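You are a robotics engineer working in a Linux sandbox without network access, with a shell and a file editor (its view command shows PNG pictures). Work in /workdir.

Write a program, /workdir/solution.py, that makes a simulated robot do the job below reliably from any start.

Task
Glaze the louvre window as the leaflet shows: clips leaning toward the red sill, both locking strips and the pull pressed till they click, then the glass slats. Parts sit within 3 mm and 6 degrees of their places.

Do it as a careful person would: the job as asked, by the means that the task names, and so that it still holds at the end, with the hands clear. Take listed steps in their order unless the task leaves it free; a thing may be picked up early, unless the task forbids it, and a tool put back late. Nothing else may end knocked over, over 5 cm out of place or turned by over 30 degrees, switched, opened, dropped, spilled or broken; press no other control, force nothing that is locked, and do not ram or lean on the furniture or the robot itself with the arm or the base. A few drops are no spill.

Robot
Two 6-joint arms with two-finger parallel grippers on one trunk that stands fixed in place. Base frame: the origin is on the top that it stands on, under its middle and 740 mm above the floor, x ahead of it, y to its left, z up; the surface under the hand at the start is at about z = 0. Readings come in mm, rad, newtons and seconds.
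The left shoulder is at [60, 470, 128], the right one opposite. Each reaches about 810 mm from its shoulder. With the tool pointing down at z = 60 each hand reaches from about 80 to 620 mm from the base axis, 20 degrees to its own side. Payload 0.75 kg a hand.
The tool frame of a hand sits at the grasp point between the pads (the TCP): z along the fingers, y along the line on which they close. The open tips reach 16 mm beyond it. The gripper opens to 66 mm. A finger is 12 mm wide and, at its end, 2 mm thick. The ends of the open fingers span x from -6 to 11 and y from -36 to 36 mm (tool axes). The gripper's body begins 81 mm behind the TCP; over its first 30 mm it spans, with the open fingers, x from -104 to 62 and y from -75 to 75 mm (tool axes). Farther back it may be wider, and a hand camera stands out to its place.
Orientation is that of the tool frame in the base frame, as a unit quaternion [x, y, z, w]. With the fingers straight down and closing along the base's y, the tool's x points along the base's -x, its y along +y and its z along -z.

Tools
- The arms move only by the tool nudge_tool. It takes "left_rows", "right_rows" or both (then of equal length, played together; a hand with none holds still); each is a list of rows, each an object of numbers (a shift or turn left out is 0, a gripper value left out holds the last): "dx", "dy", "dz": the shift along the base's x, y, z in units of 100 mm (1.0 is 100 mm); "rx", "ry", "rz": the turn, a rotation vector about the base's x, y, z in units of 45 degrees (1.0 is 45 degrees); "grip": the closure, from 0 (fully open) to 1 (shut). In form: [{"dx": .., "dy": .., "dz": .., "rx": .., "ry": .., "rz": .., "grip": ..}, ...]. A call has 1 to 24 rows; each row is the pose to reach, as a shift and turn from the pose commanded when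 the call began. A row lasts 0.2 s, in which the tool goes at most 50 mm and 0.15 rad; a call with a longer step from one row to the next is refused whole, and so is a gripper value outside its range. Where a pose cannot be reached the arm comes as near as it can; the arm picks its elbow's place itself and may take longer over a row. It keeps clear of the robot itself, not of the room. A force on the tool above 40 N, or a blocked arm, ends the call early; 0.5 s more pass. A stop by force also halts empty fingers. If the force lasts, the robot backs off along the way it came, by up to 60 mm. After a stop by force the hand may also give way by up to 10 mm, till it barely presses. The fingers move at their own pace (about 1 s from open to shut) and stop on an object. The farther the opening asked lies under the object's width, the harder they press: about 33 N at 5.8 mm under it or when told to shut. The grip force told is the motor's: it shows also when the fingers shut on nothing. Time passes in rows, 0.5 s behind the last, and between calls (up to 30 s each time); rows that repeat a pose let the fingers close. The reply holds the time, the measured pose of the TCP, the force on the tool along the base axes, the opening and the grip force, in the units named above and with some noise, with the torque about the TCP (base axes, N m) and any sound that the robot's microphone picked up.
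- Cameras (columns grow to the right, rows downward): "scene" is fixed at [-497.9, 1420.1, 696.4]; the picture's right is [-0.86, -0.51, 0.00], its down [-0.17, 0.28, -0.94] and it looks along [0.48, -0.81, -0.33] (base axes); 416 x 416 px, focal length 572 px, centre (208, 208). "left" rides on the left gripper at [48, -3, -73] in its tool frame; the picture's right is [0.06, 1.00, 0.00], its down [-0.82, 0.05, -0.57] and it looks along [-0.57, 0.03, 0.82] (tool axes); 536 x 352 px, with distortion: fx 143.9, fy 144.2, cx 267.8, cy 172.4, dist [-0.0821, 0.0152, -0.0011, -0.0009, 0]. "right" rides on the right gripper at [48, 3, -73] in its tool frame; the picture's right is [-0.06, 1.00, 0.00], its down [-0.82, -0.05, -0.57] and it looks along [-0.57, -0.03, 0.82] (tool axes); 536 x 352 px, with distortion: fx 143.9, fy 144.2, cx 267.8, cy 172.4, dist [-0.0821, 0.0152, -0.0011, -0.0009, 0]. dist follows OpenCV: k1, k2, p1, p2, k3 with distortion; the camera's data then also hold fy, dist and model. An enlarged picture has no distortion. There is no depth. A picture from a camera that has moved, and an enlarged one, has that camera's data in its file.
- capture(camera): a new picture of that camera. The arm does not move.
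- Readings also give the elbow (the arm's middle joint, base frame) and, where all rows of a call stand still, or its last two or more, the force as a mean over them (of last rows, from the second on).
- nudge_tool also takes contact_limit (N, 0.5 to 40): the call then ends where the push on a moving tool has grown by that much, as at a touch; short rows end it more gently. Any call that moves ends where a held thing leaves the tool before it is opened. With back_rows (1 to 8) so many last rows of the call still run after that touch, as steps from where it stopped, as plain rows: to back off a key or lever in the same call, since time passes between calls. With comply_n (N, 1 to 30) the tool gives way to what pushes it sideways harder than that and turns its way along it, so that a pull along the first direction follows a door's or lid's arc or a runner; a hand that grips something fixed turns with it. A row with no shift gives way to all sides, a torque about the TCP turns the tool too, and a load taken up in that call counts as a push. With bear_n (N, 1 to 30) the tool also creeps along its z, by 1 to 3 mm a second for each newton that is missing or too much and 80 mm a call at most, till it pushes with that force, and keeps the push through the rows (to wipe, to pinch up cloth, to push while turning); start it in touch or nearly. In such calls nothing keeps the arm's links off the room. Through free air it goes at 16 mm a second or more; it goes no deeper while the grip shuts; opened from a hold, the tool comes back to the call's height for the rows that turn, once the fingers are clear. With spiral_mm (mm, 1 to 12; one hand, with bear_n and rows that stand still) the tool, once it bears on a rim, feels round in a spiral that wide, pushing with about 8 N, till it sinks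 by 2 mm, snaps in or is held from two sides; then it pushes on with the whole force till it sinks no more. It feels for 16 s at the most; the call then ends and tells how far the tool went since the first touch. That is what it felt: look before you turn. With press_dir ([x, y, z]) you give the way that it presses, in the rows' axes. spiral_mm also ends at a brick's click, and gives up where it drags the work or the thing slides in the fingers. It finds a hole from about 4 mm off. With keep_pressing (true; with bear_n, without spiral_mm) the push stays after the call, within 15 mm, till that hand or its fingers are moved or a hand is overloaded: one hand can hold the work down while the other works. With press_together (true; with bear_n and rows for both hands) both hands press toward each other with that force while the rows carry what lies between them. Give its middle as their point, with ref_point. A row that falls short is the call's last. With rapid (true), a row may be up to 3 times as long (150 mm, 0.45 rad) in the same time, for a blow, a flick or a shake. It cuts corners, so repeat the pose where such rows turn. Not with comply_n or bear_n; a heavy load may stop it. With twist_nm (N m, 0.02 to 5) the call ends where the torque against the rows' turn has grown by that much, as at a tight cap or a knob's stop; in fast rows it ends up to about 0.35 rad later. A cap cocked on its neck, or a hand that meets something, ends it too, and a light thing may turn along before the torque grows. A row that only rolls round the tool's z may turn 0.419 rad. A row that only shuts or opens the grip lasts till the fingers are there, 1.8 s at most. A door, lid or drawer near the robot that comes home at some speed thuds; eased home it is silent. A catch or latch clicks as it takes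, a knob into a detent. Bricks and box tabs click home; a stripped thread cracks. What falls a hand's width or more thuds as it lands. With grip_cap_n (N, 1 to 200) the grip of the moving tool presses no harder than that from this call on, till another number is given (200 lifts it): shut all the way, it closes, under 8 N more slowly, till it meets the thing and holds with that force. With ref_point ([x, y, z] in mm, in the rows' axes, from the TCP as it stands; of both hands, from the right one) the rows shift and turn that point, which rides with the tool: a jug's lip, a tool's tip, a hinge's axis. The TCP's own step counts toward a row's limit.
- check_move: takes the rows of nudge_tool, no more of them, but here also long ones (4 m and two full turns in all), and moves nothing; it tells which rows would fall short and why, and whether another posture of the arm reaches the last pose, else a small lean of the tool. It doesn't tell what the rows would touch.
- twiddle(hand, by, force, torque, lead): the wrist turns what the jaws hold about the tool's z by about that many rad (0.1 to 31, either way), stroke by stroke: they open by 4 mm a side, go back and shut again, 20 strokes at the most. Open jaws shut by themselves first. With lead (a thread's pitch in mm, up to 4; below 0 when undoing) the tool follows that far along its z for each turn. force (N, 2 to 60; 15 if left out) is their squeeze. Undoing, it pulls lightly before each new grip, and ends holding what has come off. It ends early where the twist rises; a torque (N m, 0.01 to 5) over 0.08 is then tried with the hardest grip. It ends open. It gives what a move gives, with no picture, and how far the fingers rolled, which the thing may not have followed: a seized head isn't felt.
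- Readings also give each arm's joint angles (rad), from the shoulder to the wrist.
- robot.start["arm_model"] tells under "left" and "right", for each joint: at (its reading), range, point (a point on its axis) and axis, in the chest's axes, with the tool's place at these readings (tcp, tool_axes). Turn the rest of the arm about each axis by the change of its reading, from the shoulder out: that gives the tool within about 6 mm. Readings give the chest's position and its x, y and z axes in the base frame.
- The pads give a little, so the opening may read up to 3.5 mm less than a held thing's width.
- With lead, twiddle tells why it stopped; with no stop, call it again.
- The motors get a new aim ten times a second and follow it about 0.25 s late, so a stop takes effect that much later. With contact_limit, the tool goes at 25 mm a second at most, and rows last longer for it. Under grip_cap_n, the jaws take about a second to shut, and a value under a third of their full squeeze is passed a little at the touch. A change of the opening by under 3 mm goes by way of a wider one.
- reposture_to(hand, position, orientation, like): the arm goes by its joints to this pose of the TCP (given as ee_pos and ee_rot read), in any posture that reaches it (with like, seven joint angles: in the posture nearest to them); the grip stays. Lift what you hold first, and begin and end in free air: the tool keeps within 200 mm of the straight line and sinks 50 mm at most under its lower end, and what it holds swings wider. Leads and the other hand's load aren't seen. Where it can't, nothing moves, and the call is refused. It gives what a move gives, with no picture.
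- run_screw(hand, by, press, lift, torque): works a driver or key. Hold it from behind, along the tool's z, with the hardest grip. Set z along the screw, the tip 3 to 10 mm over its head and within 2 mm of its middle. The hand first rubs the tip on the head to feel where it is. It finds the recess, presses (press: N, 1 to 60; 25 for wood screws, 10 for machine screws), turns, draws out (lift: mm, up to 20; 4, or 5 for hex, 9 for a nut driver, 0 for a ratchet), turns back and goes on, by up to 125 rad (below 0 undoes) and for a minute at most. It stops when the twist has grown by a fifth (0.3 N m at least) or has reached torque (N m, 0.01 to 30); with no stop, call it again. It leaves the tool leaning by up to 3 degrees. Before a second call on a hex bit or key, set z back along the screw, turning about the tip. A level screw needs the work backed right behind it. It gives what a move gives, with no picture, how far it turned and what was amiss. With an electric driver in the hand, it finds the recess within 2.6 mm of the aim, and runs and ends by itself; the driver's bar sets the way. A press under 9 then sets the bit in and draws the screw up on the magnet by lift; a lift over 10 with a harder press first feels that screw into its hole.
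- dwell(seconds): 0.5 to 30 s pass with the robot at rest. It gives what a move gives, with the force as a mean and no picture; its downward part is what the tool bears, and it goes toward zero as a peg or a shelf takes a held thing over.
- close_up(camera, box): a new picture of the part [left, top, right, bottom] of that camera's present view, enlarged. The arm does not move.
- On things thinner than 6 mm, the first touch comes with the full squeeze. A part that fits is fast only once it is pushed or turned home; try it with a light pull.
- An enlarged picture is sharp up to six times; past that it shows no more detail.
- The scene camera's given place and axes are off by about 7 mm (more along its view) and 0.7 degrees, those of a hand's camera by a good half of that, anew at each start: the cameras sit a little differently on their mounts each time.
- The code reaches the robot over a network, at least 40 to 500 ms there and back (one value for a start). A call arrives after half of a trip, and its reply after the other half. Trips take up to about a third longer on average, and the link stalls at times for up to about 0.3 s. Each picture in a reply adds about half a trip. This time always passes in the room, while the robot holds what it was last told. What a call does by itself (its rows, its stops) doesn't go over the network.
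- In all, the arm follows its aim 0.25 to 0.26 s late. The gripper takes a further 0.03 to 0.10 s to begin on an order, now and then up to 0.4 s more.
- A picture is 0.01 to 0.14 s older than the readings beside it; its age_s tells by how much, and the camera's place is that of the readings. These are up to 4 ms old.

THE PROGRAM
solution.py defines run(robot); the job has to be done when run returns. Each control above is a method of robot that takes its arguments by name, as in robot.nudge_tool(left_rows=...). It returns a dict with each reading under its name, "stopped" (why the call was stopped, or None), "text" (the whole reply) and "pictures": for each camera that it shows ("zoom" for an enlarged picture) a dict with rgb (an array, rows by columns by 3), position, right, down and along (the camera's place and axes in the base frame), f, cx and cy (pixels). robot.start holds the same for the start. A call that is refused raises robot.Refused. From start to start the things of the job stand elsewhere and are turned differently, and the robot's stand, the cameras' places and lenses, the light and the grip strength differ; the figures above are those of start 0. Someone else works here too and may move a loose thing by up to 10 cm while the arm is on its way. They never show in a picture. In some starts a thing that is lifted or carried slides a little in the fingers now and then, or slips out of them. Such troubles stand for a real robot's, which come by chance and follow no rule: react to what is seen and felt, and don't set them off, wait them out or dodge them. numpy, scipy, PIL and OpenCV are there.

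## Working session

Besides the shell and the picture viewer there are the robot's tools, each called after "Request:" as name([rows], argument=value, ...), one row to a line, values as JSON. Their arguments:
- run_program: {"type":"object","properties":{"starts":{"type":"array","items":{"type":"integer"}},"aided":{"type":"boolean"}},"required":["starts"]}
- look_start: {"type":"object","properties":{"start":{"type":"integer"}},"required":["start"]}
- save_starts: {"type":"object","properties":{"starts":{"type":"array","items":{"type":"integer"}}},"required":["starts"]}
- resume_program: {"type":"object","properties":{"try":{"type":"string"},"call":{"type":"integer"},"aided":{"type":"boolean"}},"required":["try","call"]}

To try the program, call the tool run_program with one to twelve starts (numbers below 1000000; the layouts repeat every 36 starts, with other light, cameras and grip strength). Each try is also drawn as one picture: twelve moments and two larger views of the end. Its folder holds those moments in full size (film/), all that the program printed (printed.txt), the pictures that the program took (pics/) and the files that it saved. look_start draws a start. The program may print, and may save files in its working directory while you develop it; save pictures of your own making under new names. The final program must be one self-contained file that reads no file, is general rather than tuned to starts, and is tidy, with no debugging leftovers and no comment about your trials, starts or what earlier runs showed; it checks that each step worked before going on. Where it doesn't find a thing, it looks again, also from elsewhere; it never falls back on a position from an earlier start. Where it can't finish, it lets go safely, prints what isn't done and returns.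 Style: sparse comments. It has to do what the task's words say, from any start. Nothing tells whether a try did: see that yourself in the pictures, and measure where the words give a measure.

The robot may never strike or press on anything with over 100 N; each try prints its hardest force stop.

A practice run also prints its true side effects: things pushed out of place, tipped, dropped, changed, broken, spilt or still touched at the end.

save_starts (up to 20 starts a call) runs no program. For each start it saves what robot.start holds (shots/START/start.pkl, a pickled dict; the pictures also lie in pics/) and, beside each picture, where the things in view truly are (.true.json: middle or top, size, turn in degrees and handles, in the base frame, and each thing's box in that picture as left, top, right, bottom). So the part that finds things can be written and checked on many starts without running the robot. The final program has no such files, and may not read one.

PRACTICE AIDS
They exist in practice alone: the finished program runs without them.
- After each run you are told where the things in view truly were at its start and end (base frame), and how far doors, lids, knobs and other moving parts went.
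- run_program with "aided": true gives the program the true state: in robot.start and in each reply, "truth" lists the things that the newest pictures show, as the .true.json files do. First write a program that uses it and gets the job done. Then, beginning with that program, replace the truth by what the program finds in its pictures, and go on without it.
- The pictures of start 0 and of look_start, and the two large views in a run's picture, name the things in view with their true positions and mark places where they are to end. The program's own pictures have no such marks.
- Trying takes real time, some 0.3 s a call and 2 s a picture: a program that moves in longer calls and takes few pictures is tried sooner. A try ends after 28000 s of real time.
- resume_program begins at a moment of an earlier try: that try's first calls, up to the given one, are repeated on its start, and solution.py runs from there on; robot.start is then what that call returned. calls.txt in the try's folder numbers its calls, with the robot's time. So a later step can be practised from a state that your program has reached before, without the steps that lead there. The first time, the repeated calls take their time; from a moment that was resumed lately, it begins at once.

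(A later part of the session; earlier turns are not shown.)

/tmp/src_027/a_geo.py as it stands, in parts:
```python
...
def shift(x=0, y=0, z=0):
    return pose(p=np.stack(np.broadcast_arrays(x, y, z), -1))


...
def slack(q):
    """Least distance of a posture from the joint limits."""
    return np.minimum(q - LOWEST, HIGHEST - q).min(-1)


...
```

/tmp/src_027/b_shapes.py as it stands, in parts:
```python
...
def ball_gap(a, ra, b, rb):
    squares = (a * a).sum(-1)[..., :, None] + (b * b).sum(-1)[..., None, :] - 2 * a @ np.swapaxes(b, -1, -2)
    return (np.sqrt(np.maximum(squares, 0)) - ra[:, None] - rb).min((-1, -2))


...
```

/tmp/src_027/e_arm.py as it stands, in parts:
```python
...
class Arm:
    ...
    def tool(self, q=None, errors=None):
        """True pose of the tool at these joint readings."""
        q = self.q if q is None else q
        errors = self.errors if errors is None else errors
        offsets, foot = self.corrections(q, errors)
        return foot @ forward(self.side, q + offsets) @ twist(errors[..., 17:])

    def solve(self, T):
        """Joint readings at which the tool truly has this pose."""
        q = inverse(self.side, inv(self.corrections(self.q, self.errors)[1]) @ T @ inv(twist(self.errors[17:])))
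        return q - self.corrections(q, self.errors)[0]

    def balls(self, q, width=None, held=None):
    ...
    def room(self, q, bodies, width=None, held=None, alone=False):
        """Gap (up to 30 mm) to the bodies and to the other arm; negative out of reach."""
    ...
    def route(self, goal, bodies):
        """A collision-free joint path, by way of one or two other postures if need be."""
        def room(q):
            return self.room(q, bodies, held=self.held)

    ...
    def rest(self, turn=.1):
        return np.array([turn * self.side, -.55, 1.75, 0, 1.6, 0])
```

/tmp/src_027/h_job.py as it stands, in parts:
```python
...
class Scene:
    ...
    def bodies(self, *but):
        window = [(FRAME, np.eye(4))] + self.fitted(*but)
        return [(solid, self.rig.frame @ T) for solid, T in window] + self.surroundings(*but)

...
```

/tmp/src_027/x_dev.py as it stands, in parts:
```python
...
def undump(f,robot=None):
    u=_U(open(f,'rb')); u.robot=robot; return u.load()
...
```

```bash
cd /workdir && awk '/> fill #4[0-9][0-9]/{p=1} p' runs/027_start109/log.txt | head -60 | cut -c1-200; cat src/x_dev.py
```

```text
> fill #429 t851 cpu76 9
> pick #429 t851 cpu76
> locate #429 t851 cpu76 ('slat', [327.0, 463.0, 54.0])
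!!  no free path for the right arm
> recover #429 t851 cpu77
> pick #430 t854 cpu77
> locate #430 t854 cpu77 ('slat', [268.0, 464.0, 53.0])
!!  no free path for the right arm
> recover #430 t854 cpu78
> pick #431 t856 cpu78
> locate #431 t856 cpu78 ('slat', [327.0, 463.0, 54.0])
!!  no free path for the right arm
> recover #431 t856 cpu78
> pick #432 t858 cpu78
> locate #432 t858 cpu79 ('slat', [268.0, 464.0, 53.0])
!!  no free path for the right arm
> recover #432 t858 cpu79
> pick #433 t861 cpu79
> locate #433 t861 cpu79 ('slat', [327.0, 463.0, 54.0])
!!  no free path for the right arm
> recover #433 t861 cpu80
> pick #434 t863 cpu80
> locate #434 t863 cpu80 ('slat', [268.0, 464.0, 53.0])
!!  no free path for the right arm
> recover #434 t863 cpu80
> pick #435 t865 cpu80
> locate #435 t865 cpu81 ('slat', [327.0, 463.0, 54.0])
!!  no free path for the right arm
> recover #435 t865 cpu81
> pick #436 t868 cpu81
> locate #436 t868 cpu81 ('slat', [268.0, 464.0, 53.0])
!!  no free path for the right arm
> recover #436 t868 cpu82
> pick #437 t870 cpu82
> locate #437 t870 cpu82 ('slat', [327.0, 463.0, 54.0])
!!  no free path for the right arm
> recover #437 t870 cpu83
> pick #438 t872 cpu83
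> locate #438 t872 cpu83 ('slat', [268.0, 464.0, 53.0])
!!  no free path for the right arm
> recover #438 t872 cpu83
> pick #439 t874 cpu83
> locate #439 t874 cpu83 ('slat', [327.0, 463.0, 54.0])
!!  no free path for the right arm
> recover #439 t874 cpu84
> pick #440 t877 cpu84
> locate #440 t877 cpu84 ('slat', [268.0, 464.0, 53.0])
!!  no free path for the right arm
> finish #440 t877 cpu84
cpu 84.540597217 mem 242

import pickle, io, json, os, time
KINDS={k.name:k for k in (WHITE,BLACK,STRIP,PULL,SLAT)}
SOLIDS={n:v for n,v in list(globals().items()) if isinstance(v,Solid)}
SOLIDS.update({k.name:k.solid for k in KINDS.values()})
class Spy:
    def __init__(s,robot,n=0):
        s.robot,s.n,s.start,s.Refused,s.texts=robot,n,robot.start,robot.Refused,[]
    def __getattr__(s,tool):
        def f(**k):
            r=getattr(s.robot,tool)(**k); s.n+=1; s.last=r
            t=r.get('text','')
            extra=[l for l in t.split('\n') if l.strip() and not l.startswith(('left_','right_','time_s','chest','left joints allow','right joints allow','stops so far'))]
            if tool!='close_up' and (r.get('stopped') or extra): LOG('   #%d %s | %s | %s'%(s.n,tool,r.get('stopped'),' '.join(extra)[:300]))
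            return r
        return f
LOGF=[None]
def LOG(*a):
    if LOGF[0] is None: LOGF[0]=open('log.txt','a')
    print(*a,file=LOGF[0],flush=True)
Shot.__getstate__=lambda s: dict(s.__dict__,cache={})
class _P(pickle.Pickler):
    def persistent_id(s,o):
        if isinstance(o,Kind): return ('k',o.name)
        if isinstance(o,Spy): return ('r',0)
        if isinstance(o,type) and o.__name__ in ('Job','Scene','Rig','Arm','Shot','Part','Solid','Plan'): return ('c',o.__name__)
        if isinstance(o,Solid):
            for n,v in SOLIDS.items():
                if v is o: return ('s',n)
class _U(pickle.Unpickler):
    robot=None
    def persistent_load(s,p): return KINDS[p[1]] if p[0]=='k' else SOLIDS[p[1]] if p[0]=='s' else globals()[p[1]] if p[0]=='c' else s.robot
    def find_class(s,m,n): return globals()[n] if n in ('Job','Scene','Rig','Arm','Shot','Part','Solid','Plan') else super().find_class(m,n)
def dump(o,f):
    with open(f,'wb') as h: _P(h,4).dump(o)
def undump(f,robot=None):
    u=_U(open(f,'rb')); u.robot=robot; return u.load()
np.set_printoptions(precision=2,suppress=True,linewidth=190)
def D6(A,B):
    d=untwist(inv(A)@B); return np.r_[d[:3],np.degrees(d[3:])]
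def guesses(kind,c): return shift(*c)@pose(Rotation.random(2500,1).as_matrix())@shift(*-kind.centre)
MOVES=[]; PICS=[]
_learn=Arm.learn
def learn(s,q,way):
    MOVES.append((s.name,q,way,s.q,s.aim,s.held and s.held[0].mass)); _learn(s,q,way)
Arm.learn=learn
def mark(job,name):
    dump((job,job.rig.robot.n),name+'.pkl'); LOG('== mark',name,'call',job.rig.robot.n)
def resume(robot,f):
    spy=Spy(robot); job,spy.n=undump(f,spy); return job
def keep(tag,shot,bodies):
    s=copy(shot); s.rgb=cv2.imencode('.jpg',np.uint8(s.rgb),[1,95])[1]; s.cache={}
    PICS.append((tag,s,[(FRAME if nameof(b)=='?' else b,T.copy()) for b,T in bodies]))
def finish():
    dump(PICS,'pics.pkl'); dump(MOVES,'moves.pkl')
def pics(run):
    P=undump(f'/workdir/runs/{run}/pics.pkl')
    for _,s,_ in P:
        if s.rgb.ndim<3: s.rgb=cv2.imdecode(s.rgb,1)
    return P
def nameof(solid): return next((n for n,v in SOLIDS.items() if v is solid),'?')
import sys as _sys
def spy_on():
    global fit
    _fit=fit
    def fit(solid,T,shots,prior,*a,**k):
        r=_fit(solid,T,shots,prior,*a,**k); who=_sys._getframe(1).f_code.co_name
        if who in ('approach','check_grip','sight'):
            if who!='sight' or len(PICS): 
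                if who!='sight': LOG('   fit',who,nameof(solid),'q %.2f'%r[1],'d',apply(r[0],solid.middle)-apply(T,solid.middle),D6(T,r[0])[3:],'pic',len(PICS))
                if who!='sight' or r[1]<.62:
                    for s in shots: keep('%s %.2f'%(who,r[1]),s,[(solid,r[0])])
        return r
    _sight=Rig.sight
    def sight(s,shot,*a,**k):
        ok=_sight(s,shot,*a,**k)
        if len(PICS): LOG('   sight',shot.arm.name,ok,'%.2f'%s.last[0],s.last[1]*[1,1,1,57,57,57])
        return ok
    Rig.sight=sight
    _glide=Arm.glide
    def glide(s,*T,**k):
        _glide(s,*T,**k); r=s.rig.reading
        LOG('   #%d'%s.rig.robot.n,s.name[0],_sys._getframe(1).f_code.co_name,'w%.1f'%s.width,'z%.1f'%apply(s.tool(),PAD)[2],'miss',(apply(s.tool(),PAD)-apply(T[-1],PAD)).round(1),D6(T[-1],s.tool())[3:].round(1),'F',np.array(r[s.name+'_force']).round())
    Arm.glide=glide
    def init(s,*a): Exception.__init__(s,*a); LOG('!! ',*a)
    Trouble.__init__=init
    def wrap(name):
        f=getattr(Job,name)
        def g(s,*a,**k):
            LOG('>',name,'#%d t%.0f cpu%.0f'%(s.rig.robot.n,s.rig.reading['time_s'],time.process_time()),*[x.name if isinstance(x,(Arm,Kind)) else (x.kind.name,x.T[:3,3].round().tolist()) if isinstance(x,Part) else x for x in a if isinstance(x,(Arm,Part,Kind,int))])
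            return f(s,*a,**k)
        setattr(Job,name,g)
    for name in ('pick','hand_over','insert','fill','recover','search','locate','lay_down','finish','press'):
        if hasattr(Job,name): wrap(name)
def checkpoints():
    _fill=Job.fill
    def fill(s,k):
        mark(s,'k%d'%k); return _fill(s,k)
    Job.fill=fill
```

```bash
cd /workdir && cat src/h_job.py && cat dev/h.py && cat src/g_plan.py
```

```text
# ---------------------------------------------------------------- looking about

# Eye, target and roll of the left camera for a look round; the right one mirrors them.
SURVEY = (((320, 220, 410), (330, 50), 0), ((190, 70, 400), (360, 0), 60), ((330, 160, 370), (340, -10), -140),
          ((370, 320, 410), (540, 250), -30), ((200, 330, 400), (150, 200), -60), ((360, 500, 400), (380, 470), 0))
UNSEEN = [(Solid([box((100, 480), (-300, 650), (0, 110)), box((480, 850), (-250, 450), (0, 270))]), shift())]
LOOSE_FITS = (PULL.solid, SLAT.solid)


class Part:
    def __init__(self, kind, T):
        self.kind, self.T, self.home, self.place, self.tries = kind, T, T, None, 0

    def corners(self, grow):
        return box(*zip(self.kind.solid.low - grow, self.kind.solid.high + grow), self.T)

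    def points(self):
        return apply(self.T, self.kind.balls[:, :3])


class Scene:
    """What is known to be on the table, and the looks that tell it."""

    def __init__(self, robot):
        self.rig = Rig(robot)
        self.arms = self.rig.arms
        self.parts, self.furniture, self.spots, self.carried = [], [], [], None
        self.frame_lost = self.frame_fresh = False

    def fitted(self, *but):
        """The parts that are in, in the frame's axes."""
        return [(part.kind.solid, PLACES[part.place][1] @ part.kind.seat) for part in self.parts
                if part.place is not None and part not in but]

    def surroundings(self, *but):
        return self.furniture + [(part.kind.solid, part.T) for part in self.parts
                                 if part.place is None and part not in but and part is not self.carried]

    def bodies(self, *but):
        window = [(FRAME, np.eye(4))] + self.fitted(*but)
        return [(solid, self.rig.frame @ T) for solid, T in window] + self.surroundings(*but)

    def window(self, *but):
        """The frame as one solid with its clips and strips."""
        return joined([(FRAME, np.eye(4))] + [body for body in self.fitted(*but) if body[0] not in LOOSE_FITS])

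    def screens(self, frame, *but):
        """What may hide that solid, if the frame is here."""
        return [(solid, frame @ T) for solid, T in self.fitted(*but) if solid in LOOSE_FITS] + self.surroundings(*but)

    def park(self, arm, clear_of=None):
        """Move an arm aside, also from a posture that the other is to take."""
        for turn in (.1, .8, 1.5):
            q = arm.rest(turn)
            if clear_of is None or ball_gap(*arm.balls(q), *arm.other.balls(clear_of)) > 70:
                break
        if abs(arm.q - q).max() > .1:
            arm.go(q, self.bodies())

    def look_round(self, bodies, jitter=0):
        left, right = self.arms
        shots = []
        for arm, stops in ((right, SURVEY[3:]), (left, SURVEY), (right, SURVEY[:3])):
            for eye, target, roll in stops:
                mirror = np.array([1, arm.side, 1])
                eye = (eye + RNG.uniform(-jitter, jitter, 3) * (1, 1, 0)) * mirror
                try:
                    arm.go(arm.facing(eye, np.r_[target, 0] * mirror, roll * arm.side), bodies, OPEN)
                except Trouble:
                    continue
                shots.append(self.rig.snap(arm))
        return shots

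    def take_stock(self):
        """Calibrate, and find the frame, the leaflet, the holders and the parts."""
        rig, shots = self.rig, []
        for arm in self.arms:
            arm.sync()
        for jitter in (0, 30, 50):
            shots = self.look_round(UNSEEN, jitter) + shots[:12]
            try:
                rig.calibrate(shots)
                break
            except Trouble:
                if jitter == 50:
                    raise
        for shot in shots:
            shot.place()
        score, T = spot_leaflet(shots, self.bodies())
        if score > 1:
            self.furniture.append((LEAFLET, T))
        score, T = spot_holder(TRAY, shots, self.bodies())
        if score > .3:
            rig.doubt(8, 3, T, 1)
            for shot in best_shots(shots, TRAY, T, self.bodies(), 7):
                rig.sight(shot, TRAY, self.bodies())
            for shot in shots:
                shot.place()
            self.furniture.append((TRAY, rig.marks[1]))
        chart = Chart(shots, 6)
        self.spots = chart.xy[chart.table(130) > 0]
        self.list_parts(shots)
        for solid, least in ((SLAT_RACK, .15), (PULL_RACK, .25), (STRIP_RACK, .1)):
            score, T = spot_holder(solid, shots, self.bodies())
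            LOG('   holder', nameof(solid), '%.2f' % score, T[:2, 3].round())
            if score > least:
                self.furniture.append((solid, T))

    def list_parts(self, shots, kinds=(SLAT, STRIP, PULL, WHITE, BLACK), near=None):
        """Add the parts that are still missing and show in these shots."""
        for kind in kinds:
            while sum(part.kind is kind for part in self.parts) < sum(wanted is kind for wanted, _ in PLACES):
                T = find_part(kind, shots, self.bodies(), near)
                if T is None:
                    break
                self.parts.append(Part(kind, T))

    def view(self, arm, points, distance, dislike, but, window=None):
        """A picture of these points, from a direction that is not disliked."""
        for last in (False, False, True):
            try:
                arm.go(arm.viewpoint(points, distance, self.bodies(), dislike, self.bodies(but)), self.bodies(), OPEN)
                return self.rig.snap(arm, points if window is None else window)
            except Trouble:
                if last:
                    raise

    def two_views(self, part, points, distance, window):
        arm = min(self.arms, key=lambda arm: abs(norm(shoulder(arm.side) - points.mean(0)) - 350)
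                  + 300 * (arm.side * points[:, 1].mean() < -100))
        self.park(arm.other)
        length = part.T[:3, np.argmax(part.kind.solid.high - part.kind.solid.low)] * part.kind.long
        first = self.view(arm, points, distance, lambda toward: 3 * abs(toward[:, 2] - .9) + 2 * abs(toward @ length),
                          part, window)
        before = unit(first.camera[:3, 3] - points.mean(0))
        return [first, self.view(arm, points, distance, lambda toward: 2 * abs(toward[:, 2] - .85)
                                 + 4 * abs(toward @ before - .72) + 2 * abs(toward @ length), part, window)]

    def search(self, part):
        """Look for a part about where it was last."""
        near = apply(part.T, part.kind.centre) * (1, 1, 0)
        self.parts.remove(part)
        points = near + lathe(((130, 10), (50, 10)), 8)
        self.list_parts(self.two_views(part, points, 320, near + lathe(((230, 0),), 8)), [part.kind], near)

    def locate(self, part):
        """Measure a loose part from close by, and let it rest on what is under it."""
        kind = part.kind
        for _ in range(2):
            shots = self.two_views(part, part.points(), 130 + kind.solid.radius, part.corners(22))
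            T, quality = seek(kind, shots, part.T, self.bodies(part))
            LOG('   seek', kind.name, '%.2f' % quality, apply(T, kind.solid.middle).round(1), 'tilt %.0f' % np.degrees(np.arccos(T[2, 2])), 'low %.1f' % apply(T, kind.solid.corners)[:, 2].min(), 'pic', len(PICS)); [keep('seek %.2f' % quality, shot, [(kind.solid, T)]) for shot in shots]
            if quality > GOOD_FIT:
                drops = np.arange(-9, 5.1, .5)
                points = apply(shift(z=drops) @ T, kind.solid.at[::3])
                free = (points[..., 2].min(1) > 0) & (clearance(points, 0, self.bodies(part)) > -1)
                part.T = shift(z=drops[free.argmax()] if free.any() and not free[0] else 0) @ T
                return
            if quality < .45:
                break
        self.search(part)
        raise Trouble(f'the {kind.name} is not where it was')

    def sight(self, shots, part):
        """Match these pictures to the frame; the part may be in the way."""
        rig, window = self.rig, self.window(part)
        for doubt in (.7, 3):
            rig.doubt(doubt, doubt / 3)
            seen = [rig.sight(shot, window, self.screens(rig.frame, part) + [(part.kind.solid, part.T)]) for shot in shots]
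            if seen[0]:
                break
        for shot in shots:
            shot.place()
        if not seen[0]:
            self.frame_lost = True
            raise Trouble('the frame is not where it was')

    def regain_frame(self, shots):
        """Find the frame in these pictures after it has moved."""
        rig, window, best = self.rig, self.window(), (0, None)
        roughs = rig.frame, spot_frame(shots)[1]
        for (x, y), rough in product(((0, 0), (-13, 0), (13, 0), (0, -13), (0, 13), (-26, 0), (26, 0)), roughs):
            guess = rough @ shift(x, y)
            T, quality, _ = fit(window, guess, shots, spread((4, 4, .1), (.02, .02, 1.5)), guess, spread(.8, .2),
                                bodies=self.screens(guess), starts=100)
            LOG('   regain %.2f' % quality, x, y, D6(rig.frame, T))
            best = max(best, (quality, T), key=lambda found: found[0])
            if quality > .68:
                break
        if best[0] < .58:
            raise Trouble('the frame was not made out')
        rig.doubt(2, .7, shift(*best[1][:2, 3]) @ spin(2, np.arctan2(best[1][1, 0], best[1][0, 0])))
        for shot in shots:
            rig.sight(shot, window, self.screens(rig.frame))
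        self.frame_lost, self.frame_fresh = False, True
import sys,glob,pickle,time,json
src=''.join(open(f).read() for f in sorted(glob.glob('/workdir/src/[a-w]*_*.py'))+['/workdir/src/x_dev.py'])
open('/tmp/core.py','w').write(src); sys.path.insert(0,'/tmp')
from core import *
import core
np.set_printoptions(precision=2,suppress=True,linewidth=190)
S12=[0,1,5,6,8,15,18,19,21,27,29,34]
def things(s):
    T={}
    for c in ['scene','left','right']:
        for t in json.load(open(f'/workdir/shots/{s}/pics/000_{c}.true.json'))['things']: T[(t['name'],tuple(t['centre']))]=t
    return list(T.values())
def load(s,run='012'):
    log,st,sp=pickle.load(open(f'/workdir/runs/{run}_start{s}/log.pkl','rb'))
    class Rb: start=dict(st,pictures=sp)
    rig=Rig(Rb); shots=[]
    for n,r,aim,p in log:
        rig.reading=r
        for a in rig.arms: a.update()
        shots.append(rig.shot(rig.arms[n=='right'],p))
    return rig,shots
def draw(shot,bodies,sc=1,col=(0,0,255),occ=()):
    im=cv2.resize(np.uint8(shot.rgb)[...,::-1],None,fx=sc,fy=sc,interpolation=cv2.INTER_CUBIC)
    for solid,T in bodies:
        if not hasattr(solid,'at'): solid=Solid(solid.pieces,4)
        _,uv,_=edge_samples(solid,T,shot,shot.camera,list(occ),False)
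        for u in uv: cv2.circle(im,tuple(np.int32(((u+.5)*sc-.5)*8).tolist()),6,col,-1,cv2.LINE_AA,3)
    return im
def sheet(ims,cols,f='/workdir/v/a.png',sc=1):
    H=max(i.shape[0] for i in ims);W=max(i.shape[1] for i in ims)
    M=np.zeros((H*((len(ims)+cols-1)//cols),W*cols,3),np.uint8)
    for k,i in enumerate(ims): M[k//cols*H:k//cols*H+i.shape[0],k%cols*W:k%cols*W+i.shape[1]]=i if i.ndim==3 else i[...,None]
    cv2.imwrite(f,cv2.resize(M,None,fx=sc,fy=sc,interpolation=cv2.INTER_AREA))
def yaw(T): return np.degrees(np.arctan2(T[1,0],T[0,0]))
class Fake(Shot):
    def __init__(s,v):
        rgb,f,centre,camera,name,q,mount,table=v
        class A: pass
        s.arm=A(); s.arm.mount=mount; s.arm.table=table; s.arm.name=name
        s.rgb,s.f,s.centre,s.camera,s.q,s.width=rgb,f,centre,camera,q,66
        s.size=np.array(rgb.shape[1::-1]); s.cache={}
    def other_hand(s): return hand_solid(66),shift(z=-3000)
def meas(s):
    out,frame=pickle.load(open(f'/workdir/runs/013_start{s}/log.pkl','rb'))
    return {k:[Fake(v) for v in vs] for k,vs in out.items()},frame
import os
for f in glob.glob('/workdir/v/[ab].png'): os.remove(f)


# ---------------------------------------------------------------- choosing how to hold a part

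PICK_PLAY, PLACE_PLAY = 13, 7
STANDOFF = 45
HANDOVER_COST = 4.
DIP = 5


def rate(arm, tools, widths, bodies, least=2.5):
    """Cost of working through each row of tool poses; infinite where the arm cannot."""
    cost = np.full(len(tools), np.inf)
    k = np.flatnonzero(tools[:, 0, 2, 2] < -.35)
    q = arm.solve(tools[k])
    limits = slack(q).min(1)
    smooth = (limits > .03) & (abs(np.diff(q, axis=1)).max((1, 2), initial=0) < .9)
    for width in np.unique(widths[k[smooth]]):
        use = smooth & (widths[k] == width)
        gap = arm.room(q[use], bodies, width, alone=True).min(1)
        strain = ramp(limits[use], .3, .03) ** 2 + 8 * ramp(q[use, :, 2].min(1), .9, LOWEST[2]) ** 2
        cost[k[use]] = np.where(gap > least, (np.maximum(9 - gap, 0) / 5.3) ** 2 + strain, np.inf)
    return cost


def picking(arm, tools, openings, bodies, least=2.5):
    """Cost of taking a part up with each of these poses of the tool."""
    rows = np.stack([tools, tools @ shift(z=-15), tools @ shift(z=-STANDOFF), shift(z=50) @ tools], 1)
    return rate(arm, rows, openings, bodies, least)


def snatching(arms, kind, T, bodies):
    """Arm, grip, width and opening for getting a part out of a tight spot in any way."""
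    grips = (kind.grips @ inv(kind.turns)[:, None]).reshape(-1, 4, 4)
    widths, costs = np.tile(kind.widths, len(kind.turns)), np.tile(kind.costs, len(kind.turns))
    if kind.spine:
        grips, widths, costs = map(np.concatenate, zip((grips, widths, costs), kind.rough_grips(T)))
    options = []
    for arm, play in product(arms, (12, 7)):
        total = picking(arm, T @ inv(grips), widths + play, bodies, -2) + costs - play / 5
        k = total.argmin()
        options.append((total[k], arm, grips[k], widths[k], widths[k] + play))
    cost, *choice = min(options, key=lambda option: option[0])
    LOG('   snatch %.1f' % cost, choice[0].name, apply(inv(choice[1]), PAD).round(), (T @ inv(choice[1]))[:3, 2], *choice[2:])
    if cost == np.inf:
        raise Trouble(f'no hand gets at the {kind.name}')
    return choice


def dipped(end, x, degrees, y=0, swing=0):
    """A slat's change of pose about the lower corner of one end, which is moved outward by x."""
    corner = np.array([116 * end, 0, -45])
    return shift(x * end, y) @ shift(*corner) @ rz(swing) @ ry(degrees * end) @ shift(*-corner)


def placing(arm, kind, grips, widths, goal, bodies, least):
    """Cost [turn, grip] of setting the part into its place."""
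    stages = [shift(z=up) for up in (1.5, kind.travel, kind.travel + 35, kind.aloft)]
    if kind is SLAT:
        stages[1:3] = [shift(z=kind.travel) @ dipped(end, -5, DIP) for end in (-1, 1)]
    tools, *above = [((goal @ stage @ kind.turns)[:, None] @ inv(grips)).reshape(-1, 4, 4) for stage in stages]
    rows = np.stack([tools, *above, tools @ shift(z=-35)], 1)
    cost = rate(arm, rows, np.tile(widths + PLACE_PLAY, len(kind.turns)), bodies, least)
    lean = np.degrees(np.arccos(np.clip(-tools[:, :3, 2] @ goal[:3, 2], -1, 1)))
    tips = apply(inv(tools), apply(goal, kind.tips.mean(0)))
    cost += (lean / 40) ** 2 + (norm(tips[:, :2] - PAD[:2], axis=1) / 40) ** 2 + .4 * (tips[:, 0] < PAD[0] - 5)
    return cost.reshape(len(kind.turns), -1)


def passing(kind, grips, widths, takers):
    """For each grip, the cost of going on with the best of the other hand's grips, and that grip."""
    costs, chosen = np.full(len(grips), np.inf), [None] * len(grips)
    hands = np.array([hand_balls(width + PLACE_PLAY) for width in widths])
    centres = apply(inv(grips), hands[..., :3])
    for cost, grip, width in takers:
        hand = hand_balls(width + PICK_PLAY + 4)
        for turned in grip @ kind.turns[::1 + len(kind.turns) // 9]:
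            apart = np.degrees(np.arccos(np.clip(grips[:, 2, :3] @ turned[2, :3], -1, 1)))
            total = cost + HANDOVER_COST + ((apart - 130) / 70) ** 2
            k = np.flatnonzero((apart > 70) & (total < costs))
            gap = ball_gap(centres[k], hands[0, :, 3], apply(inv(turned), hand[:, :3]), hand[:, 3])
            total = total[k] + np.where(gap > 4, 1.5 * ramp(gap, 10, 4), np.inf)
            for i, value in zip(k, total):
                if value < costs[i]:
                    costs[i], chosen[i] = value, (turned, width)
    return costs, chosen


class Plan:
    """What it costs each arm to bring a part to its place from a given grip, with up to two hand-overs."""

    def __init__(self, arms, kind, goal, bodies):
        self.arms, self.kind, self.goal, self.bodies = arms, kind, goal, bodies
        for self.least in (-2, -6, -12):
            self.known = {}
            if sum(len(self.takers(arm, 0)) for arm in arms) > 3:
                break

    def takers(self, arm, hops):
        kind = self.kind
        if (arm, hops) not in self.known:
            costs = self.onward(arm, kind.grips, kind.widths, hops)[0] + kind.costs
            best = np.argsort(costs)[:40]
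            self.known[arm, hops] = [(costs[k], kind.grips[k], kind.widths[k]) for k in best if costs[k] < np.inf]
        return self.known[arm, hops]

    def onward(self, arm, grips, widths, hops):
        if hops:
            return passing(self.kind, grips, widths, self.takers(arm.other, hops - 1))
        costs = placing(arm, self.kind, grips, widths, self.goal, self.bodies, self.least)
        return costs.min(0), self.kind.turns[costs.argmin(0)]

    def first(self, T, bodies):
        """Cost, arm, grip, width and opening for taking up a part that lies at T."""
        kind, best = self.kind, (np.inf,)
        tools = ((T @ kind.turns)[:, None] @ inv(kind.grips)).reshape(-1, 4, 4)
        for play, extra in ((PICK_PLAY, 0), (8, 1.5)):
            for arm in self.arms:
                picks = picking(arm, tools, np.tile(kind.widths + play, len(kind.turns)), bodies)
                picks = picks.reshape(len(kind.turns), -1) + kind.costs + extra
                k = np.flatnonzero(picks.min(0) < np.inf)
                for hops in range(3):
                    if len(k) and picks.min() + hops * HANDOVER_COST < best[0]:
                        costs = picks.min(0)[k] + self.onward(arm, kind.grips[k], kind.widths[k], hops)[0]
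                        g = k[costs.argmin()]
                        if costs.min() < best[0]:
                            grip = kind.grips[g] @ inv(kind.turns[picks[:, g].argmin()])
                            best = costs.min(), arm, grip, kind.widths[g], kind.widths[g] + play
        return best


def meeting(giver, taker_grip, width, bodies):
    """A posture of the giver from which the other hand can take the part."""
    (kind, grip), taker, n = giver.held, giver.other, 4000
    R = Rotation.from_quat(RNG.normal(size=(n, 4))).as_matrix()
    T = pose(R, RNG.uniform((200, -150, 130), (450, 150, 260), (n, 3))) @ shift(*-kind.centre)
    tools, taking = T @ inv(grip), T @ inv(taker_grip)
    give = giver.solve(np.stack([tools, tools @ shift(z=-STANDOFF)], 1))
    take = taker.solve(np.stack([taking, taking @ shift(z=-STANDOFF)], 1))
    limits = np.minimum(slack(give), slack(take)).min(1)
    jump = np.maximum(abs(np.diff(give, axis=1)), abs(np.diff(take, axis=1))).max((1, 2))
    cost = np.where(limits > .08, 3 * ramp(limits, .45, .08) + 2 * jump + T[:, 2, 3] / 150, np.inf)
    for hand in (tools, taking):
        lever = apply(T, kind.centre) - apply(hand, PAD)
        cost += .2 * kind.mass * norm(lever[:, :2], axis=1) + .7 * hand[:, 2, 2]
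    for k in np.argsort(cost)[:60]:
        if cost[k] < np.inf and min(giver.room(give[k], bodies, held=giver.held, alone=True).min(),
                                    taker.room(take[k], bodies, width + PICK_PLAY, alone=True).min()) > 20:
            return give[k, 0]
    raise Trouble(f'the hands cannot meet to pass the {kind.name}')
```

```bash
cd /workdir && awk '/> fill #39/{p=1} p' runs/027_start109/log.txt | head -70 | cut -c1-170
```

```text
> fill #398 t794 cpu74 8
> pick #398 t794 cpu74
> locate #398 t794 cpu74 ('pull', [468.0, 12.0, 7.0])
   seek pull 0.94 [467.   11.1  16.9] tilt 0 low -0.6 pic 100
   plan 0.7 right [ 0. -0. 18.] [ 0.25 -0.43 -0.87] 26.0 39.0
   fit approach pull q 0.95 d [ 0.62  1.31 -1.41] [-0.36  0.16  0.  ] pic 102
   #407 r grasp w39.0 z47.2 miss [ 1.3 -0.2  0.9] [-0.2 -0.1 -0.1] F [-10. -13.  -0.]
   #408 r settle w39.0 z39.6 miss [ 1.  -0.5  1.1] [0.1 0.1 0.2] F [-10. -13.   1.]
   #409 r grasp w39.0 z27.0 miss [0.4 0.3 1.5] [-0.3 -0.2 -0.1] F [ -9. -12.   0.]
   width 24.5 of 26.0
   #411 r back_off w24.5 z77.3 miss [ 0.8 -0.1  0.8] [ 0.2 -0.1  0.3] F [-0. -1. -7.]
   fit check_grip pull q 0.94 d [ 0.02 -0.11  0.44] [ 0.46  0.4  -0.02] pic 103
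   bring right [0.74]
> insert #412 t826 cpu75 right 8
   sight right True 0.76 [-1.34  1.36 -0.24  0.15  0.25 -0.05]
   #415 r insert w24.5 z76.4 miss [ 0.5 -0.9 -1.1] [-0.1  0.1 -0. ] F [0. 2. 4.]
   sight left True 0.73 [-0.17 -1.12  0.49 -0.41  0.06 -0.01]
   sight right True 0.82 [-0.49  0.22  0.78  0.02  0.1   0.1 ]
   fit check_grip pull q 0.86 d [ 0.23  0.55 -0.11] [-0.83 -0.32  0.02] pic 104
   tips [[1.2, 0.4, 16.4]]
   #419 r enter_pegs w24.5 z73.6 miss [ 0.2 -0.2 -0.1] [ 0.2  0.1 -0.2] F [ -3. -15.  -1.]
   #420 r settle w24.5 z69.1 miss [ 1.7 -0.9 -1. ] [ 0.2 -0.1  0.2] F [-1.  1.  2.]
   #421 r settle w24.5 z70.8 miss [-0.  -1.1  0.7] [ 0.   0.3 -0.1] F [ -2. -14.  -2.]
   #422 r settle w24.5 z68.6 miss [-0.  -0.6 -1.5] [ 0.   0.  -0.1] F [0. 4. 4.]
   #423 r enter_pegs w24.5 z62.1 miss [ 0.3 -0.3 -0.6] [ 0.1 -0.  -0.1] F [-1. -9.  2.]
   heights [3.44]
   #424 nudge_tool | None | heard: snap
   #424 r insert w24.5 z59.4 miss [-0.2  0.5  3.7] [-0.  -0.2 -0.2] F [-0.  0.  8.]
   heights [0.72]
   #425 r insert w24.5 z59.4 miss [-0.1 -0.4  0.1] [ 0.   0.1 -0.1] F [ 1. 11. -2.]
   #427 r back_off w32.5 z91.1 miss [ 0.3 -0.   1.4] [-0.  -0.1  0.2] F [ 2. 17. -1.]
   sight left True 0.78 [ 0.22 -0.15  0.87 -0.18  0.13 -0.04]
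   sight right True 0.78 [-0.27  0.66  0.83  0.02 -0.05  0.1 ]
END 8 0.90 off 0.9 apart 1.4 turned 1.3 [ 0.47 -0.87  0.35 -1.15 -0.49  0.  ] 3 pic 106
== mark k9 call 429
> fill #429 t851 cpu76 9
> pick #429 t851 cpu76
> locate #429 t851 cpu76 ('slat', [327.0, 463.0, 54.0])
!!  no free path for the right arm
> recover #429 t851 cpu77
> pick #430 t854 cpu77
> locate #430 t854 cpu77 ('slat', [268.0, 464.0, 53.0])
!!  no free path for the right arm
> recover #430 t854 cpu78
> pick #431 t856 cpu78
> locate #431 t856 cpu78 ('slat', [327.0, 463.0, 54.0])
!!  no free path for the right arm
> recover #431 t856 cpu78
> pick #432 t858 cpu78
> locate #432 t858 cpu79 ('slat', [268.0, 464.0, 53.0])
!!  no free path for the right arm
> recover #432 t858 cpu79
> pick #433 t861 cpu79
> locate #433 t861 cpu79 ('slat', [327.0, 463.0, 54.0])
!!  no free path for the right arm
> recover #433 t861 cpu80
> pick #434 t863 cpu80
> locate #434 t863 cpu80 ('slat', [268.0, 464.0, 53.0])
!!  no free path for the right arm
> recover #434 t863 cpu80
> pick #435 t865 cpu80
> locate #435 t865 cpu81 ('slat', [327.0, 463.0, 54.0])
!!  no free path for the right arm
> recover #435 t865 cpu81
> pick #436 t868 cpu81
> locate #436 t868 cpu81 ('slat', [268.0, 464.0, 53.0])
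!!  no free path for the right arm
> recover #436 t868 cpu82
> pick #437 t870 cpu82
> locate #437 t870 cpu82 ('slat', [327.0, 463.0, 54.0])
```

```bash
cd /workdir/dev && cat > p1.py <<'E'
from h import *
job,n=undump('/workdir/runs/027_start109/k9.pkl')
L,R=job.arms
print(L.q,R.q, L.tool()[:3,3],R.tool()[:3,3])
b=job.bodies()
print('room',R.room(R.q,b),R.room(R.q,b,alone=True), ball_gap(*R.balls(R.q),*L.balls(L.q)))
print('rest',R.room(R.rest(),b))
for a in job.arms:
    try:
        t=time.time();p=a.route(a.rest(),b); print(a.name,len(p),time.time()-t)
    except Trouble as e: print(e)
ends=np.array([R.q,R.rest()]); q=np.linspace(*ends,20)
print(R.room(q,b)); print(R.room(q,b,alone=True))
tools=R.tool(ends)
for up,back in ((40, 0), (0, 50), (90, 0), (50, 50), (160, 0), (110, 70), (240, 0)):
    v=R.solve(shift(z=up)@tools[0]@shift(z=-back)); print(up,back,v,R.room(np.linspace(R.q,v,8),b),slack(v))
E
OMP_NUM_THREADS=1 python3 p1.py; grep -n "LOWEST\|HIGHEST\|def slack" -A1 ../src/a_geo.py | head -30
```

```text
[-0.73  0.18  1.9  -0.79  1.51  1.8 ] [ 1.47  0.6   1.19 -0.19  0.87  0.62] [200.46 150.81 134.07] [150.07 128.04 102.04]
room 15.333892003411535 15.333892003411535 22.18856926591411
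rest 30.0
left 2 0.023897647857666016
no free path for the right arm
[ 15.33 -20.15 -23.07  19.43  30.    30.    30.    30.    30.    30.    30.    30.    30.    30.    30.    30.    30.    30.    30.    30.  ]
[15.33 30.   30.   30.   30.   30.   30.   30.   30.   30.   30.   30.   30.   30.   30.   30.   30.   30.   30.   30.  ]
40 0 [ 1.47  0.58  1.11 -0.17  0.98  0.58] [15.33 15.31 15.27 15.24 15.2  15.15 15.1  15.04] 0.5848566489385038
0 50 [ 1.49  0.49  1.24 -0.19  0.94  0.62] [15.33 13.71 12.11 10.52  8.95  7.39  5.85  4.33] 0.6730420404105797
90 0 [ 1.47  0.57  0.95 -0.15  1.14  0.53] [15.33 15.34 15.32 15.27 15.2  15.1  14.98 14.83] 0.5321581441270493
50 50 [ 1.49  0.47  1.1  -0.17  1.09  0.57] [15.33 13.72 12.11 10.49  8.88  7.28  5.68  4.09] 0.6841003284130005
160 0 [ 1.47  0.65  0.57 -0.13  1.43  0.46] [15.33 15.62 15.79 15.85 15.81 15.65 15.38 15.01] 0.1507896863230655
110 70 [ 1.5   0.47  0.84 -0.15  1.35  0.51] [15.33 13.22 11.04  8.81  6.56  4.28  2.01 -0.05] 0.4193449508242479
240 0 [ 1.47  0.73  0.19 -0.13  1.72  0.39] [ 15.33  15.65  14.57  14.63  14.48  14.56 -99.   -99.  ] -0.23188549875945327
113:LOWEST = np.array([-2.6, -1.3, .42, -2.95, .2, -2.97])
114:HIGHEST = np.array([2.6, 1.16, 2.95, 2.95, 2.12, 2.97])
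115-MASSES = ((1, .79, (20, 0, 210)), (2, .32, (0, 0, 105)), (3, .41, (0, 0, 55)),
--
151:def slack(q):
152-    """Least distance of a posture from the joint limits."""
153:    return np.minimum(q - LOWEST, HIGHEST - q).min(-1)
154-
```

```bash
cd /workdir && awk '/mark k7/{p=1} p' runs/027_start123/log.txt | grep -v "sight" | head -150 | cut -c1-150
```

```text
== mark k7 call 346
> fill #346 t735 cpu61 7
> pick #346 t735 cpu61
> locate #346 t735 cpu61 ('strip', [306.0, -51.0, 13.0])
   seek strip 0.91 [303.3 -50.4   5.6] tilt 2 low -4.6 pic 80
   plan 6.7 right [ 0. 49.  8.] [-0.   -0.17 -0.98] 21 29
   #356 r approach w28.8 z59.9 miss [ 0.1 -0.1 -0.9] [-0.3 -0.1 -0. ] F [ 4. 12. -1.]
   fit approach strip q 0.95 d [-0.91 -0.21 -5.71] [-0.18 -2.35  0.11] pic 82
   #358 r grasp w28.8 z34.0 miss [-0.8 -0.7 -0.2] [-0.2 -0.2  0. ] F [-1.  1.  4.]
   #359 r settle w28.8 z23.3 miss [-1.  -1.3 -2.1] [-0.1  0.  -0.2] F [1. 3. 3.]
   #360 r settle w28.8 z25.8 miss [-0.3 -0.6  0.4] [-0.3 -0.1 -0. ] F [-2. -4. -3.]
   #361 r grasp w28.8 z8.9 miss [-1.3 -1.5 -1.8] [-0.4 -0.4 -0. ] F [-0. -1.  3.]
   #362 r grasp w28.8 z11.1 miss [0.5 1.1 1.3] [0.1 0.1 0.2] F [-2. -6. -1.]
   width 20.4 of 21.0
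   #364 r back_off w20.4 z60.5 miss [-0.1  1.  -0.8] [-0.1 -0.2  0.1] F [ 0. -1. -7.]
   bring right [2.4]
> insert #364 t773 cpu62 right 7
   #367 r insert w20.4 z66.0 miss [-0.6  0.3 -0.2] [-0.1  0.2  0.1] F [1. 2. 3.]
   fit check_grip strip q 0.74 d [ 2.86 -0.05 -2.41] [ 0.37  0.61 -0.33] pic 84
   tips [[-0.5, 2.5, 14.8], [1.6, 2.5, 13.6]]
   #371 r enter_pegs w20.4 z62.7 miss [ 0.1 -0.5 -1.6] [-0.2  0.1 -0. ] F [ 6. 14. -2.]
   #372 r settle w20.4 z59.9 miss [-0.6 -1.7 -0.9] [-0.4 -0.1 -0. ] F [-1. -6.  1.]
   #373 r settle w20.4 z61.2 miss [0.2 0.6 0.4] [ 0.1  0.1 -0.1] F [-1. -4. -4.]
   #374 r settle w20.4 z60.5 miss [-0.2 -0.1 -0.3] [-0. -0.  0.] F [3. 9. 0.]
   #375 r enter_pegs w20.4 z51.5 miss [ 0.1 -1.3 -1.8] [-0.2  0.1  0.1] F [-3. -7.  2.]
   heights [1.05 1.44]
   fit check_grip strip q 0.83 d [-0.41 -0.83 -1.83] [0.29 0.89 0.21] pic 86
   tips [[2.7, -0.7, 0.0], [2.2, -0.7, -1.0]]
   #378 r insert w20.0 z51.2 miss [0.5 1.2 2.4] [ 0.3  0.3 -0.1] F [ 3. 13. -0.]
   heights [-0.97  0.18]
   #379 r insert w20.0 z51.2 miss [ 0.2  0.2 -0. ] [0.1 0.  0. ] F [-1. -0. -1.]
   #381 r back_off w28.0 z84.0 miss [-0.1 -0.  -1.5] [-0.3 -0.   0.2] F [ 0.  1. -6.]
> press #381 t796 cpu63 ('strip', [289.0, -12.0, 40.0])
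   #384 r press w0.0 z71.3 miss [ 0.1 -0.5 -0.5] [-0.2 -0.  -0.1] F [-1.  2.  4.]
   #385 r settle w0.0 z64.2 miss [ 0.5 -0.4  0.4] [-0.1  0.1 -0. ] F [1. 1. 4.]
   #386 r press w0.0 z57.4 miss [0.8 0.2 2.6] [0.  0.2 0. ] F [2. 1. 8.]
   #387 r press w0.0 z57.3 miss [1.4 1.8 5.5] [0.5 0.3 0.1] F [ 2.  2. 10.]
   #388 r press w0.0 z57.4 miss [1.6 3.  8.6] [ 1.2  0.4 -0.3] F [ 2.  3. 13.]
   #389 r press w0.0 z57.5 miss [ 1.9  3.8 11.7] [1.3 0.7 0.2] F [-2. -5. 11.]
   #390 r press w0.0 z57.5 miss [ 2.2  5.  14.7] [ 1.9  0.7 -0.2] F [-3. -4. 15.]
   #391 r press w0.0 z57.5 miss [ 2.3  5.  17.7] [2.  0.8 0.1] F [-4. -9. 15.]
   #392 r press w0.0 z57.5 miss [ 2.5  5.3 20.7] [ 2.2  0.7 -0.4] F [ -7. -13.  18.]
   #393 r press w0.0 z57.5 miss [ 2.6  5.3 23.7] [2.4 1.1 0.1] F [-4. -9. 24.]
   #394 r back_off w0.0 z125.4 miss [-0.6 -0.  -1.4] [ 0.2  0.2 -0.3] F [ 0. -0. -6.]
> press #394 t825 cpu64 ('strip', [289.0, -12.0, 40.0])
   #396 r press w0.0 z71.6 miss [ 0.1 -0.2 -0.2] [ 0.  -0.1 -0.2] F [0. 2. 4.]
   #397 r settle w0.0 z63.6 miss [ 0.5  0.3 -0.2] [ 0.1  0.  -0.1] F [0. 1. 4.]
   #398 r press w0.0 z57.5 miss [0.9 0.1 2.7] [0.3 0.1 0.1] F [1. 0. 9.]
   #399 r press w0.0 z57.4 miss [0.9 0.1 5.5] [0.5 0.2 0.1] F [-1. -7. 10.]
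   #400 r press w0.0 z57.4 miss [1.  0.2 8.6] [0.7 0.2 0.1] F [ 1. -3. 14.]
   #401 r press w0.0 z57.4 miss [ 1.   0.6 11.5] [1.  0.3 0. ] F [-1. -7. 19.]
   #402 r press w0.0 z57.4 miss [ 1.1  1.3 14.6] [1.4 0.4 0. ] F [ -2. -10.  18.]
   #403 r press w0.0 z57.1 miss [ 1.2  2.9 17.3] [ 1.8  0.3 -0.3] F [ -4. -16.  20.]
   #404 r press w0.0 z57.5 miss [ 1.4  3.6 20.6] [ 2.   0.5 -0.2] F [ -2. -12.  25.]
   #405 r back_off w0.0 z126.8 miss [ 0.  -0.2 -0.1] [0.1 0.1 0.1] F [ 2.  2. -5.]
> press #405 t848 cpu64 ('strip', [289.0, -12.0, 40.0])
   #407 r press w0.0 z72.7 miss [ 0.7 -1.1  0.9] [0.2 0.2 0. ] F [ 1. -0.  4.]
   #408 r settle w0.0 z62.7 miss [-0.1 -0.6 -1.2] [-0.1 -0.   0. ] F [ 0. -2.  3.]
   #409 r press w0.0 z57.8 miss [0.5 0.6 2.9] [0.3 0.  0.2] F [-0.  0.  5.]
   #410 r press w0.0 z57.5 miss [0.9 1.1 5.6] [0.5 0.1 0.1] F [ 3.  4. 10.]
   #411 r press w0.0 z57.5 miss [1.5 2.  8.7] [0.9 0.3 0.2] F [ 4.  4. 12.]
   #412 r press w0.0 z57.5 miss [ 1.6  2.  11.6] [ 1.   0.4 -0.1] F [ 1.  3. 14.]
   #413 r press w0.0 z57.4 miss [ 1.7  2.  14.5] [1.2 0.3 0. ] F [-4. -6. 16.]
   #414 r press w0.0 z57.4 miss [ 2.1  2.5 17.5] [1.5 0.6 0.2] F [-1. -2. 19.]
   #415 r press w0.0 z57.3 miss [ 2.4  2.9 20.5] [2.  0.7 0.1] F [-2.  0. 20.]
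   #416 r press w0.0 z57.3 miss [ 3.1  3.8 23.4] [2.4 0.7 0.4] F [-7. -9. 18.]
   #417 r back_off w0.0 z126.5 miss [-0.9  0.3 -0.3] [ 0.2 -0.   0. ] F [ -9. -14.  -5.]
> press #417 t874 cpu64 ('strip', [285.0, 257.0, 44.0])
   #421 l press w0.0 z69.9 miss [-1.6  0.1 -2. ] [-0.3  0.2  0.4] F [ 0. -1.  4.]
   #422 l settle w0.0 z63.2 miss [-0.7 -0.6 -0.8] [-0.1  0.2  0.1] F [ 0. -1.  5.]
   #423 l press w0.0 z57.9 miss [-0.7 -0.7  3. ] [0.1 0.2 0.2] F [-3.  2. 17.]
   #424 l press w0.0 z57.7 miss [-0.7 -0.6  5.8] [0.1 0.3 0.1] F [-7.  5. 21.]
   #425 l back_off w0.0 z126.9 miss [-0.8 -0.5  0. ] [-0.1  0.1  0.2] F [ 1. -0. -6.]
> press #425 t894 cpu64 ('strip', [285.0, 257.0, 44.0])
   #427 l press w0.0 z70.0 miss [-1.   0.5 -1.9] [-0.   0.2  0. ] F [-1. -2.  4.]
   #428 l settle w0.0 z62.2 miss [-0.3 -0.2 -1.6] [-0.2  0.1  0. ] F [ 2. -0.  4.]
   #429 l press w0.0 z59.0 miss [-0.  -1.   4.2] [0.1 0.2 0.5] F [-4.  8. 22.]
   #430 l back_off w0.0 z125.9 miss [-0.8  0.4 -1. ] [ 0.1 -0.2 -0.1] F [ 1.  0. -5.]
> press #430 t904 cpu65 ('strip', [285.0, 257.0, 44.0])
   #432 l press w0.0 z71.2 miss [ 0.5 -0.7 -0.8] [ 0.1 -0.1  0.1] F [ 2. -0.  4.]
   #433 l settle w0.0 z62.6 miss [ 0.7 -1.2 -1.4] [-0.   0.   0.1] F [ 0. -1.  4.]
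   #434 l press w0.0 z56.5 miss [-0.1 -0.9  1.5] [-0.1  0.1  0. ] F [ 1. -2.  9.]
   #435 l press w0.0 z56.3 miss [-0.1 -0.9  4.3] [-0.1  0.1  0. ] F [ 2. -2. 12.]
   #436 l press w0.0 z56.3 miss [-0.1 -0.9  7.3] [0.1 0.3 0. ] F [ 0. -0. 17.]
   #437 l press w0.0 z56.2 miss [-0.1 -1.  10.2] [ 0.1  0.4 -0.1] F [-4.  2. 20.]
   #438 l back_off w0.0 z126.5 miss [-1.2  0.4 -0.5] [ 0.1  0.2 -0.1] F [ 1. -0. -5.]
END 7 0.69 off 4.3 apart 6.4 turned 2.5 [ 4.34 -0.52 -0.14  0.91 -2.24  0.46] 1 pic 88
END 7 0.88 off 5.1 apart 5.9 turned 2.7 [ 4.55 -2.51  0.15  0.35 -2.69 -0.11] 1 pic 90
END 7 0.83 off 4.5 apart 6.3 turned 1.7 [ 4.49 -0.51  0.25  0.65 -1.5   0.55] 1 pic 92
!!  the strip does not sit in its place
> recover #451 t945 cpu68
> pick #452 t947 cpu68
> locate #452 t947 cpu68 ('strip', [292.0, -3.0, 40.0])
   seek strip 0.00 [292.2  -2.7  15.8] tilt 0 low 6.0 pic 94
> search #457 t957 cpu69 ('strip', [292.0, -3.0, 40.0])
   find strip 0.23 0.59 [295.  91.  10.]
   find strip 0.23 0.54 [190. 161.  14.]
   find strip 0.22 0.78 [442. 124.   8.]
!!  the strip is not where it was
> recover #461 t966 cpu72
> pick #462 t971 cpu72
> locate #462 t971 cpu72 ('strip', [441.0, 124.0, 7.0])
   seek strip 0.58 [441.7  79.6  26.9] tilt 2 low 16.5 pic 96
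   seek strip 0.54 [446.4 129.2  10.5] tilt 1 low 0.1 pic 98
> search #472 t994 cpu75 ('strip', [441.0, 124.0, 7.0])
   find strip 0.28 0.59 [450. 144.   5.]
   find strip 0.21 0.37 [323.  26.  18.]
!!  the strip is not where it was
> recover #476 t1003 cpu79
> pick #477 t1008 cpu79
> locate #477 t1008 cpu79 ('strip', [451.0, 144.0, 3.0])
   seek strip 0.57 [443.6 139.3   5.2] tilt 44 low -4.2 pic 100
   seek strip 0.59 [451.5 198.6   6.6] tilt 89 low -5.4 pic 102
> search #485 t1021 cpu82 ('strip', [451.0, 144.0, 3.0])
   find strip 0.24 0.50 [292.  23.  10.]
   find strip 0.17 0.67 [446. 257.  10.]
!!  the strip is not where it was
> recover #489 t1029 cpu85
> pick #490 t1034 cpu86
> locate #490 t1034 cpu86 ('strip', [448.0, 257.0, 9.0])
   seek strip 0.46 [447.  259.7  14.6] tilt 3 low 4.3 pic 104
   seek strip 0.53 [446.6 255.9   5.5] tilt 1 low -4.8 pic 106
> search #498 t1052 cpu89 ('strip', [448.0, 257.0, 9.0])
   find strip 0.28 0.60 [283. 280.   9.]
   find strip 0.28 0.61 [443. 156.   9.]
   find strip 0.19 0.39 [328.  45.  16.]
!!  the strip is not where it was
> recover #502 t1060 cpu94
> pick #503 t1066 cpu94
> locate #503 t1066 cpu94 ('strip', [441.0, 156.0, 9.0])
   seek strip 0.57 [447.9 104.4   4.3] tilt 49 low -6.1 pic 108
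   seek strip 0.70 [437.4 133.7  19.8] tilt 1 low 8.2 pic 110
   plan inf
   snatch 4.1 left [  1. -31.   7.] [-0.32 -0.67 -0.67] 44.0 56.0
   #514 l approach w56.0 z56.6 miss [ 0.4 -0.2  0.4] [ 0.1 -0.1  0.1] F [-12.   4.   2.]
   fit approach strip q 0.49 d [ 4.85  0.22 -5.68] [ 0.15 -0.47 -0.04] pic 112
   fit approach strip q 0.51 d [ 4.73 -0.26 -6.12] [ 0.18  0.82 -0.03] pic 114
!!  the strip is not where it was
> recover #515 t1089 cpu100
> pick #516 t1091 cpu100
> locate #516 t1091 cpu100 ('strip', [437.0, 134.0, 18.0])
   seek strip 0.80 [423.1 121.   11.5] tilt 177 low 0.5 pic 116
   plan inf
   snatch 0.3 left [0. 1. 4.] [-0.03 -0.5  -0.86] 21.0 33.0
   #524 l approach w32.8 z47.8 miss [ 1.3 -0.9 -0.1] [-0.2 -0.  -0.1] F [11. -5. -3.]
   fit approach strip q 0.71 d [-0.3  -0.12  0.72] [ 0.19 -0.58 -0.02] pic 118
   #526 l grasp w33.6 z46.2 miss [ 6.5  3.5 15.7] [-1.  -1.2 -0.7] F [-10.  12.  20.]
   #527 l settle w34.0 z46.2 miss [11.3  2.1 23.5] [-1.8 -2.1 -0.5] F [-9. 14. 23.]
   #528 l settle w34.0 z46.3 miss [11.5  1.3 23.6] [-2.  -2.2 -0.1] F [-1.  9. 27.]
   #529 l settle w33.6 z46.3 miss [11.5  1.1 23.6] [-2.1 -2.1 -0.7] F [-3.  8. 26.]
```

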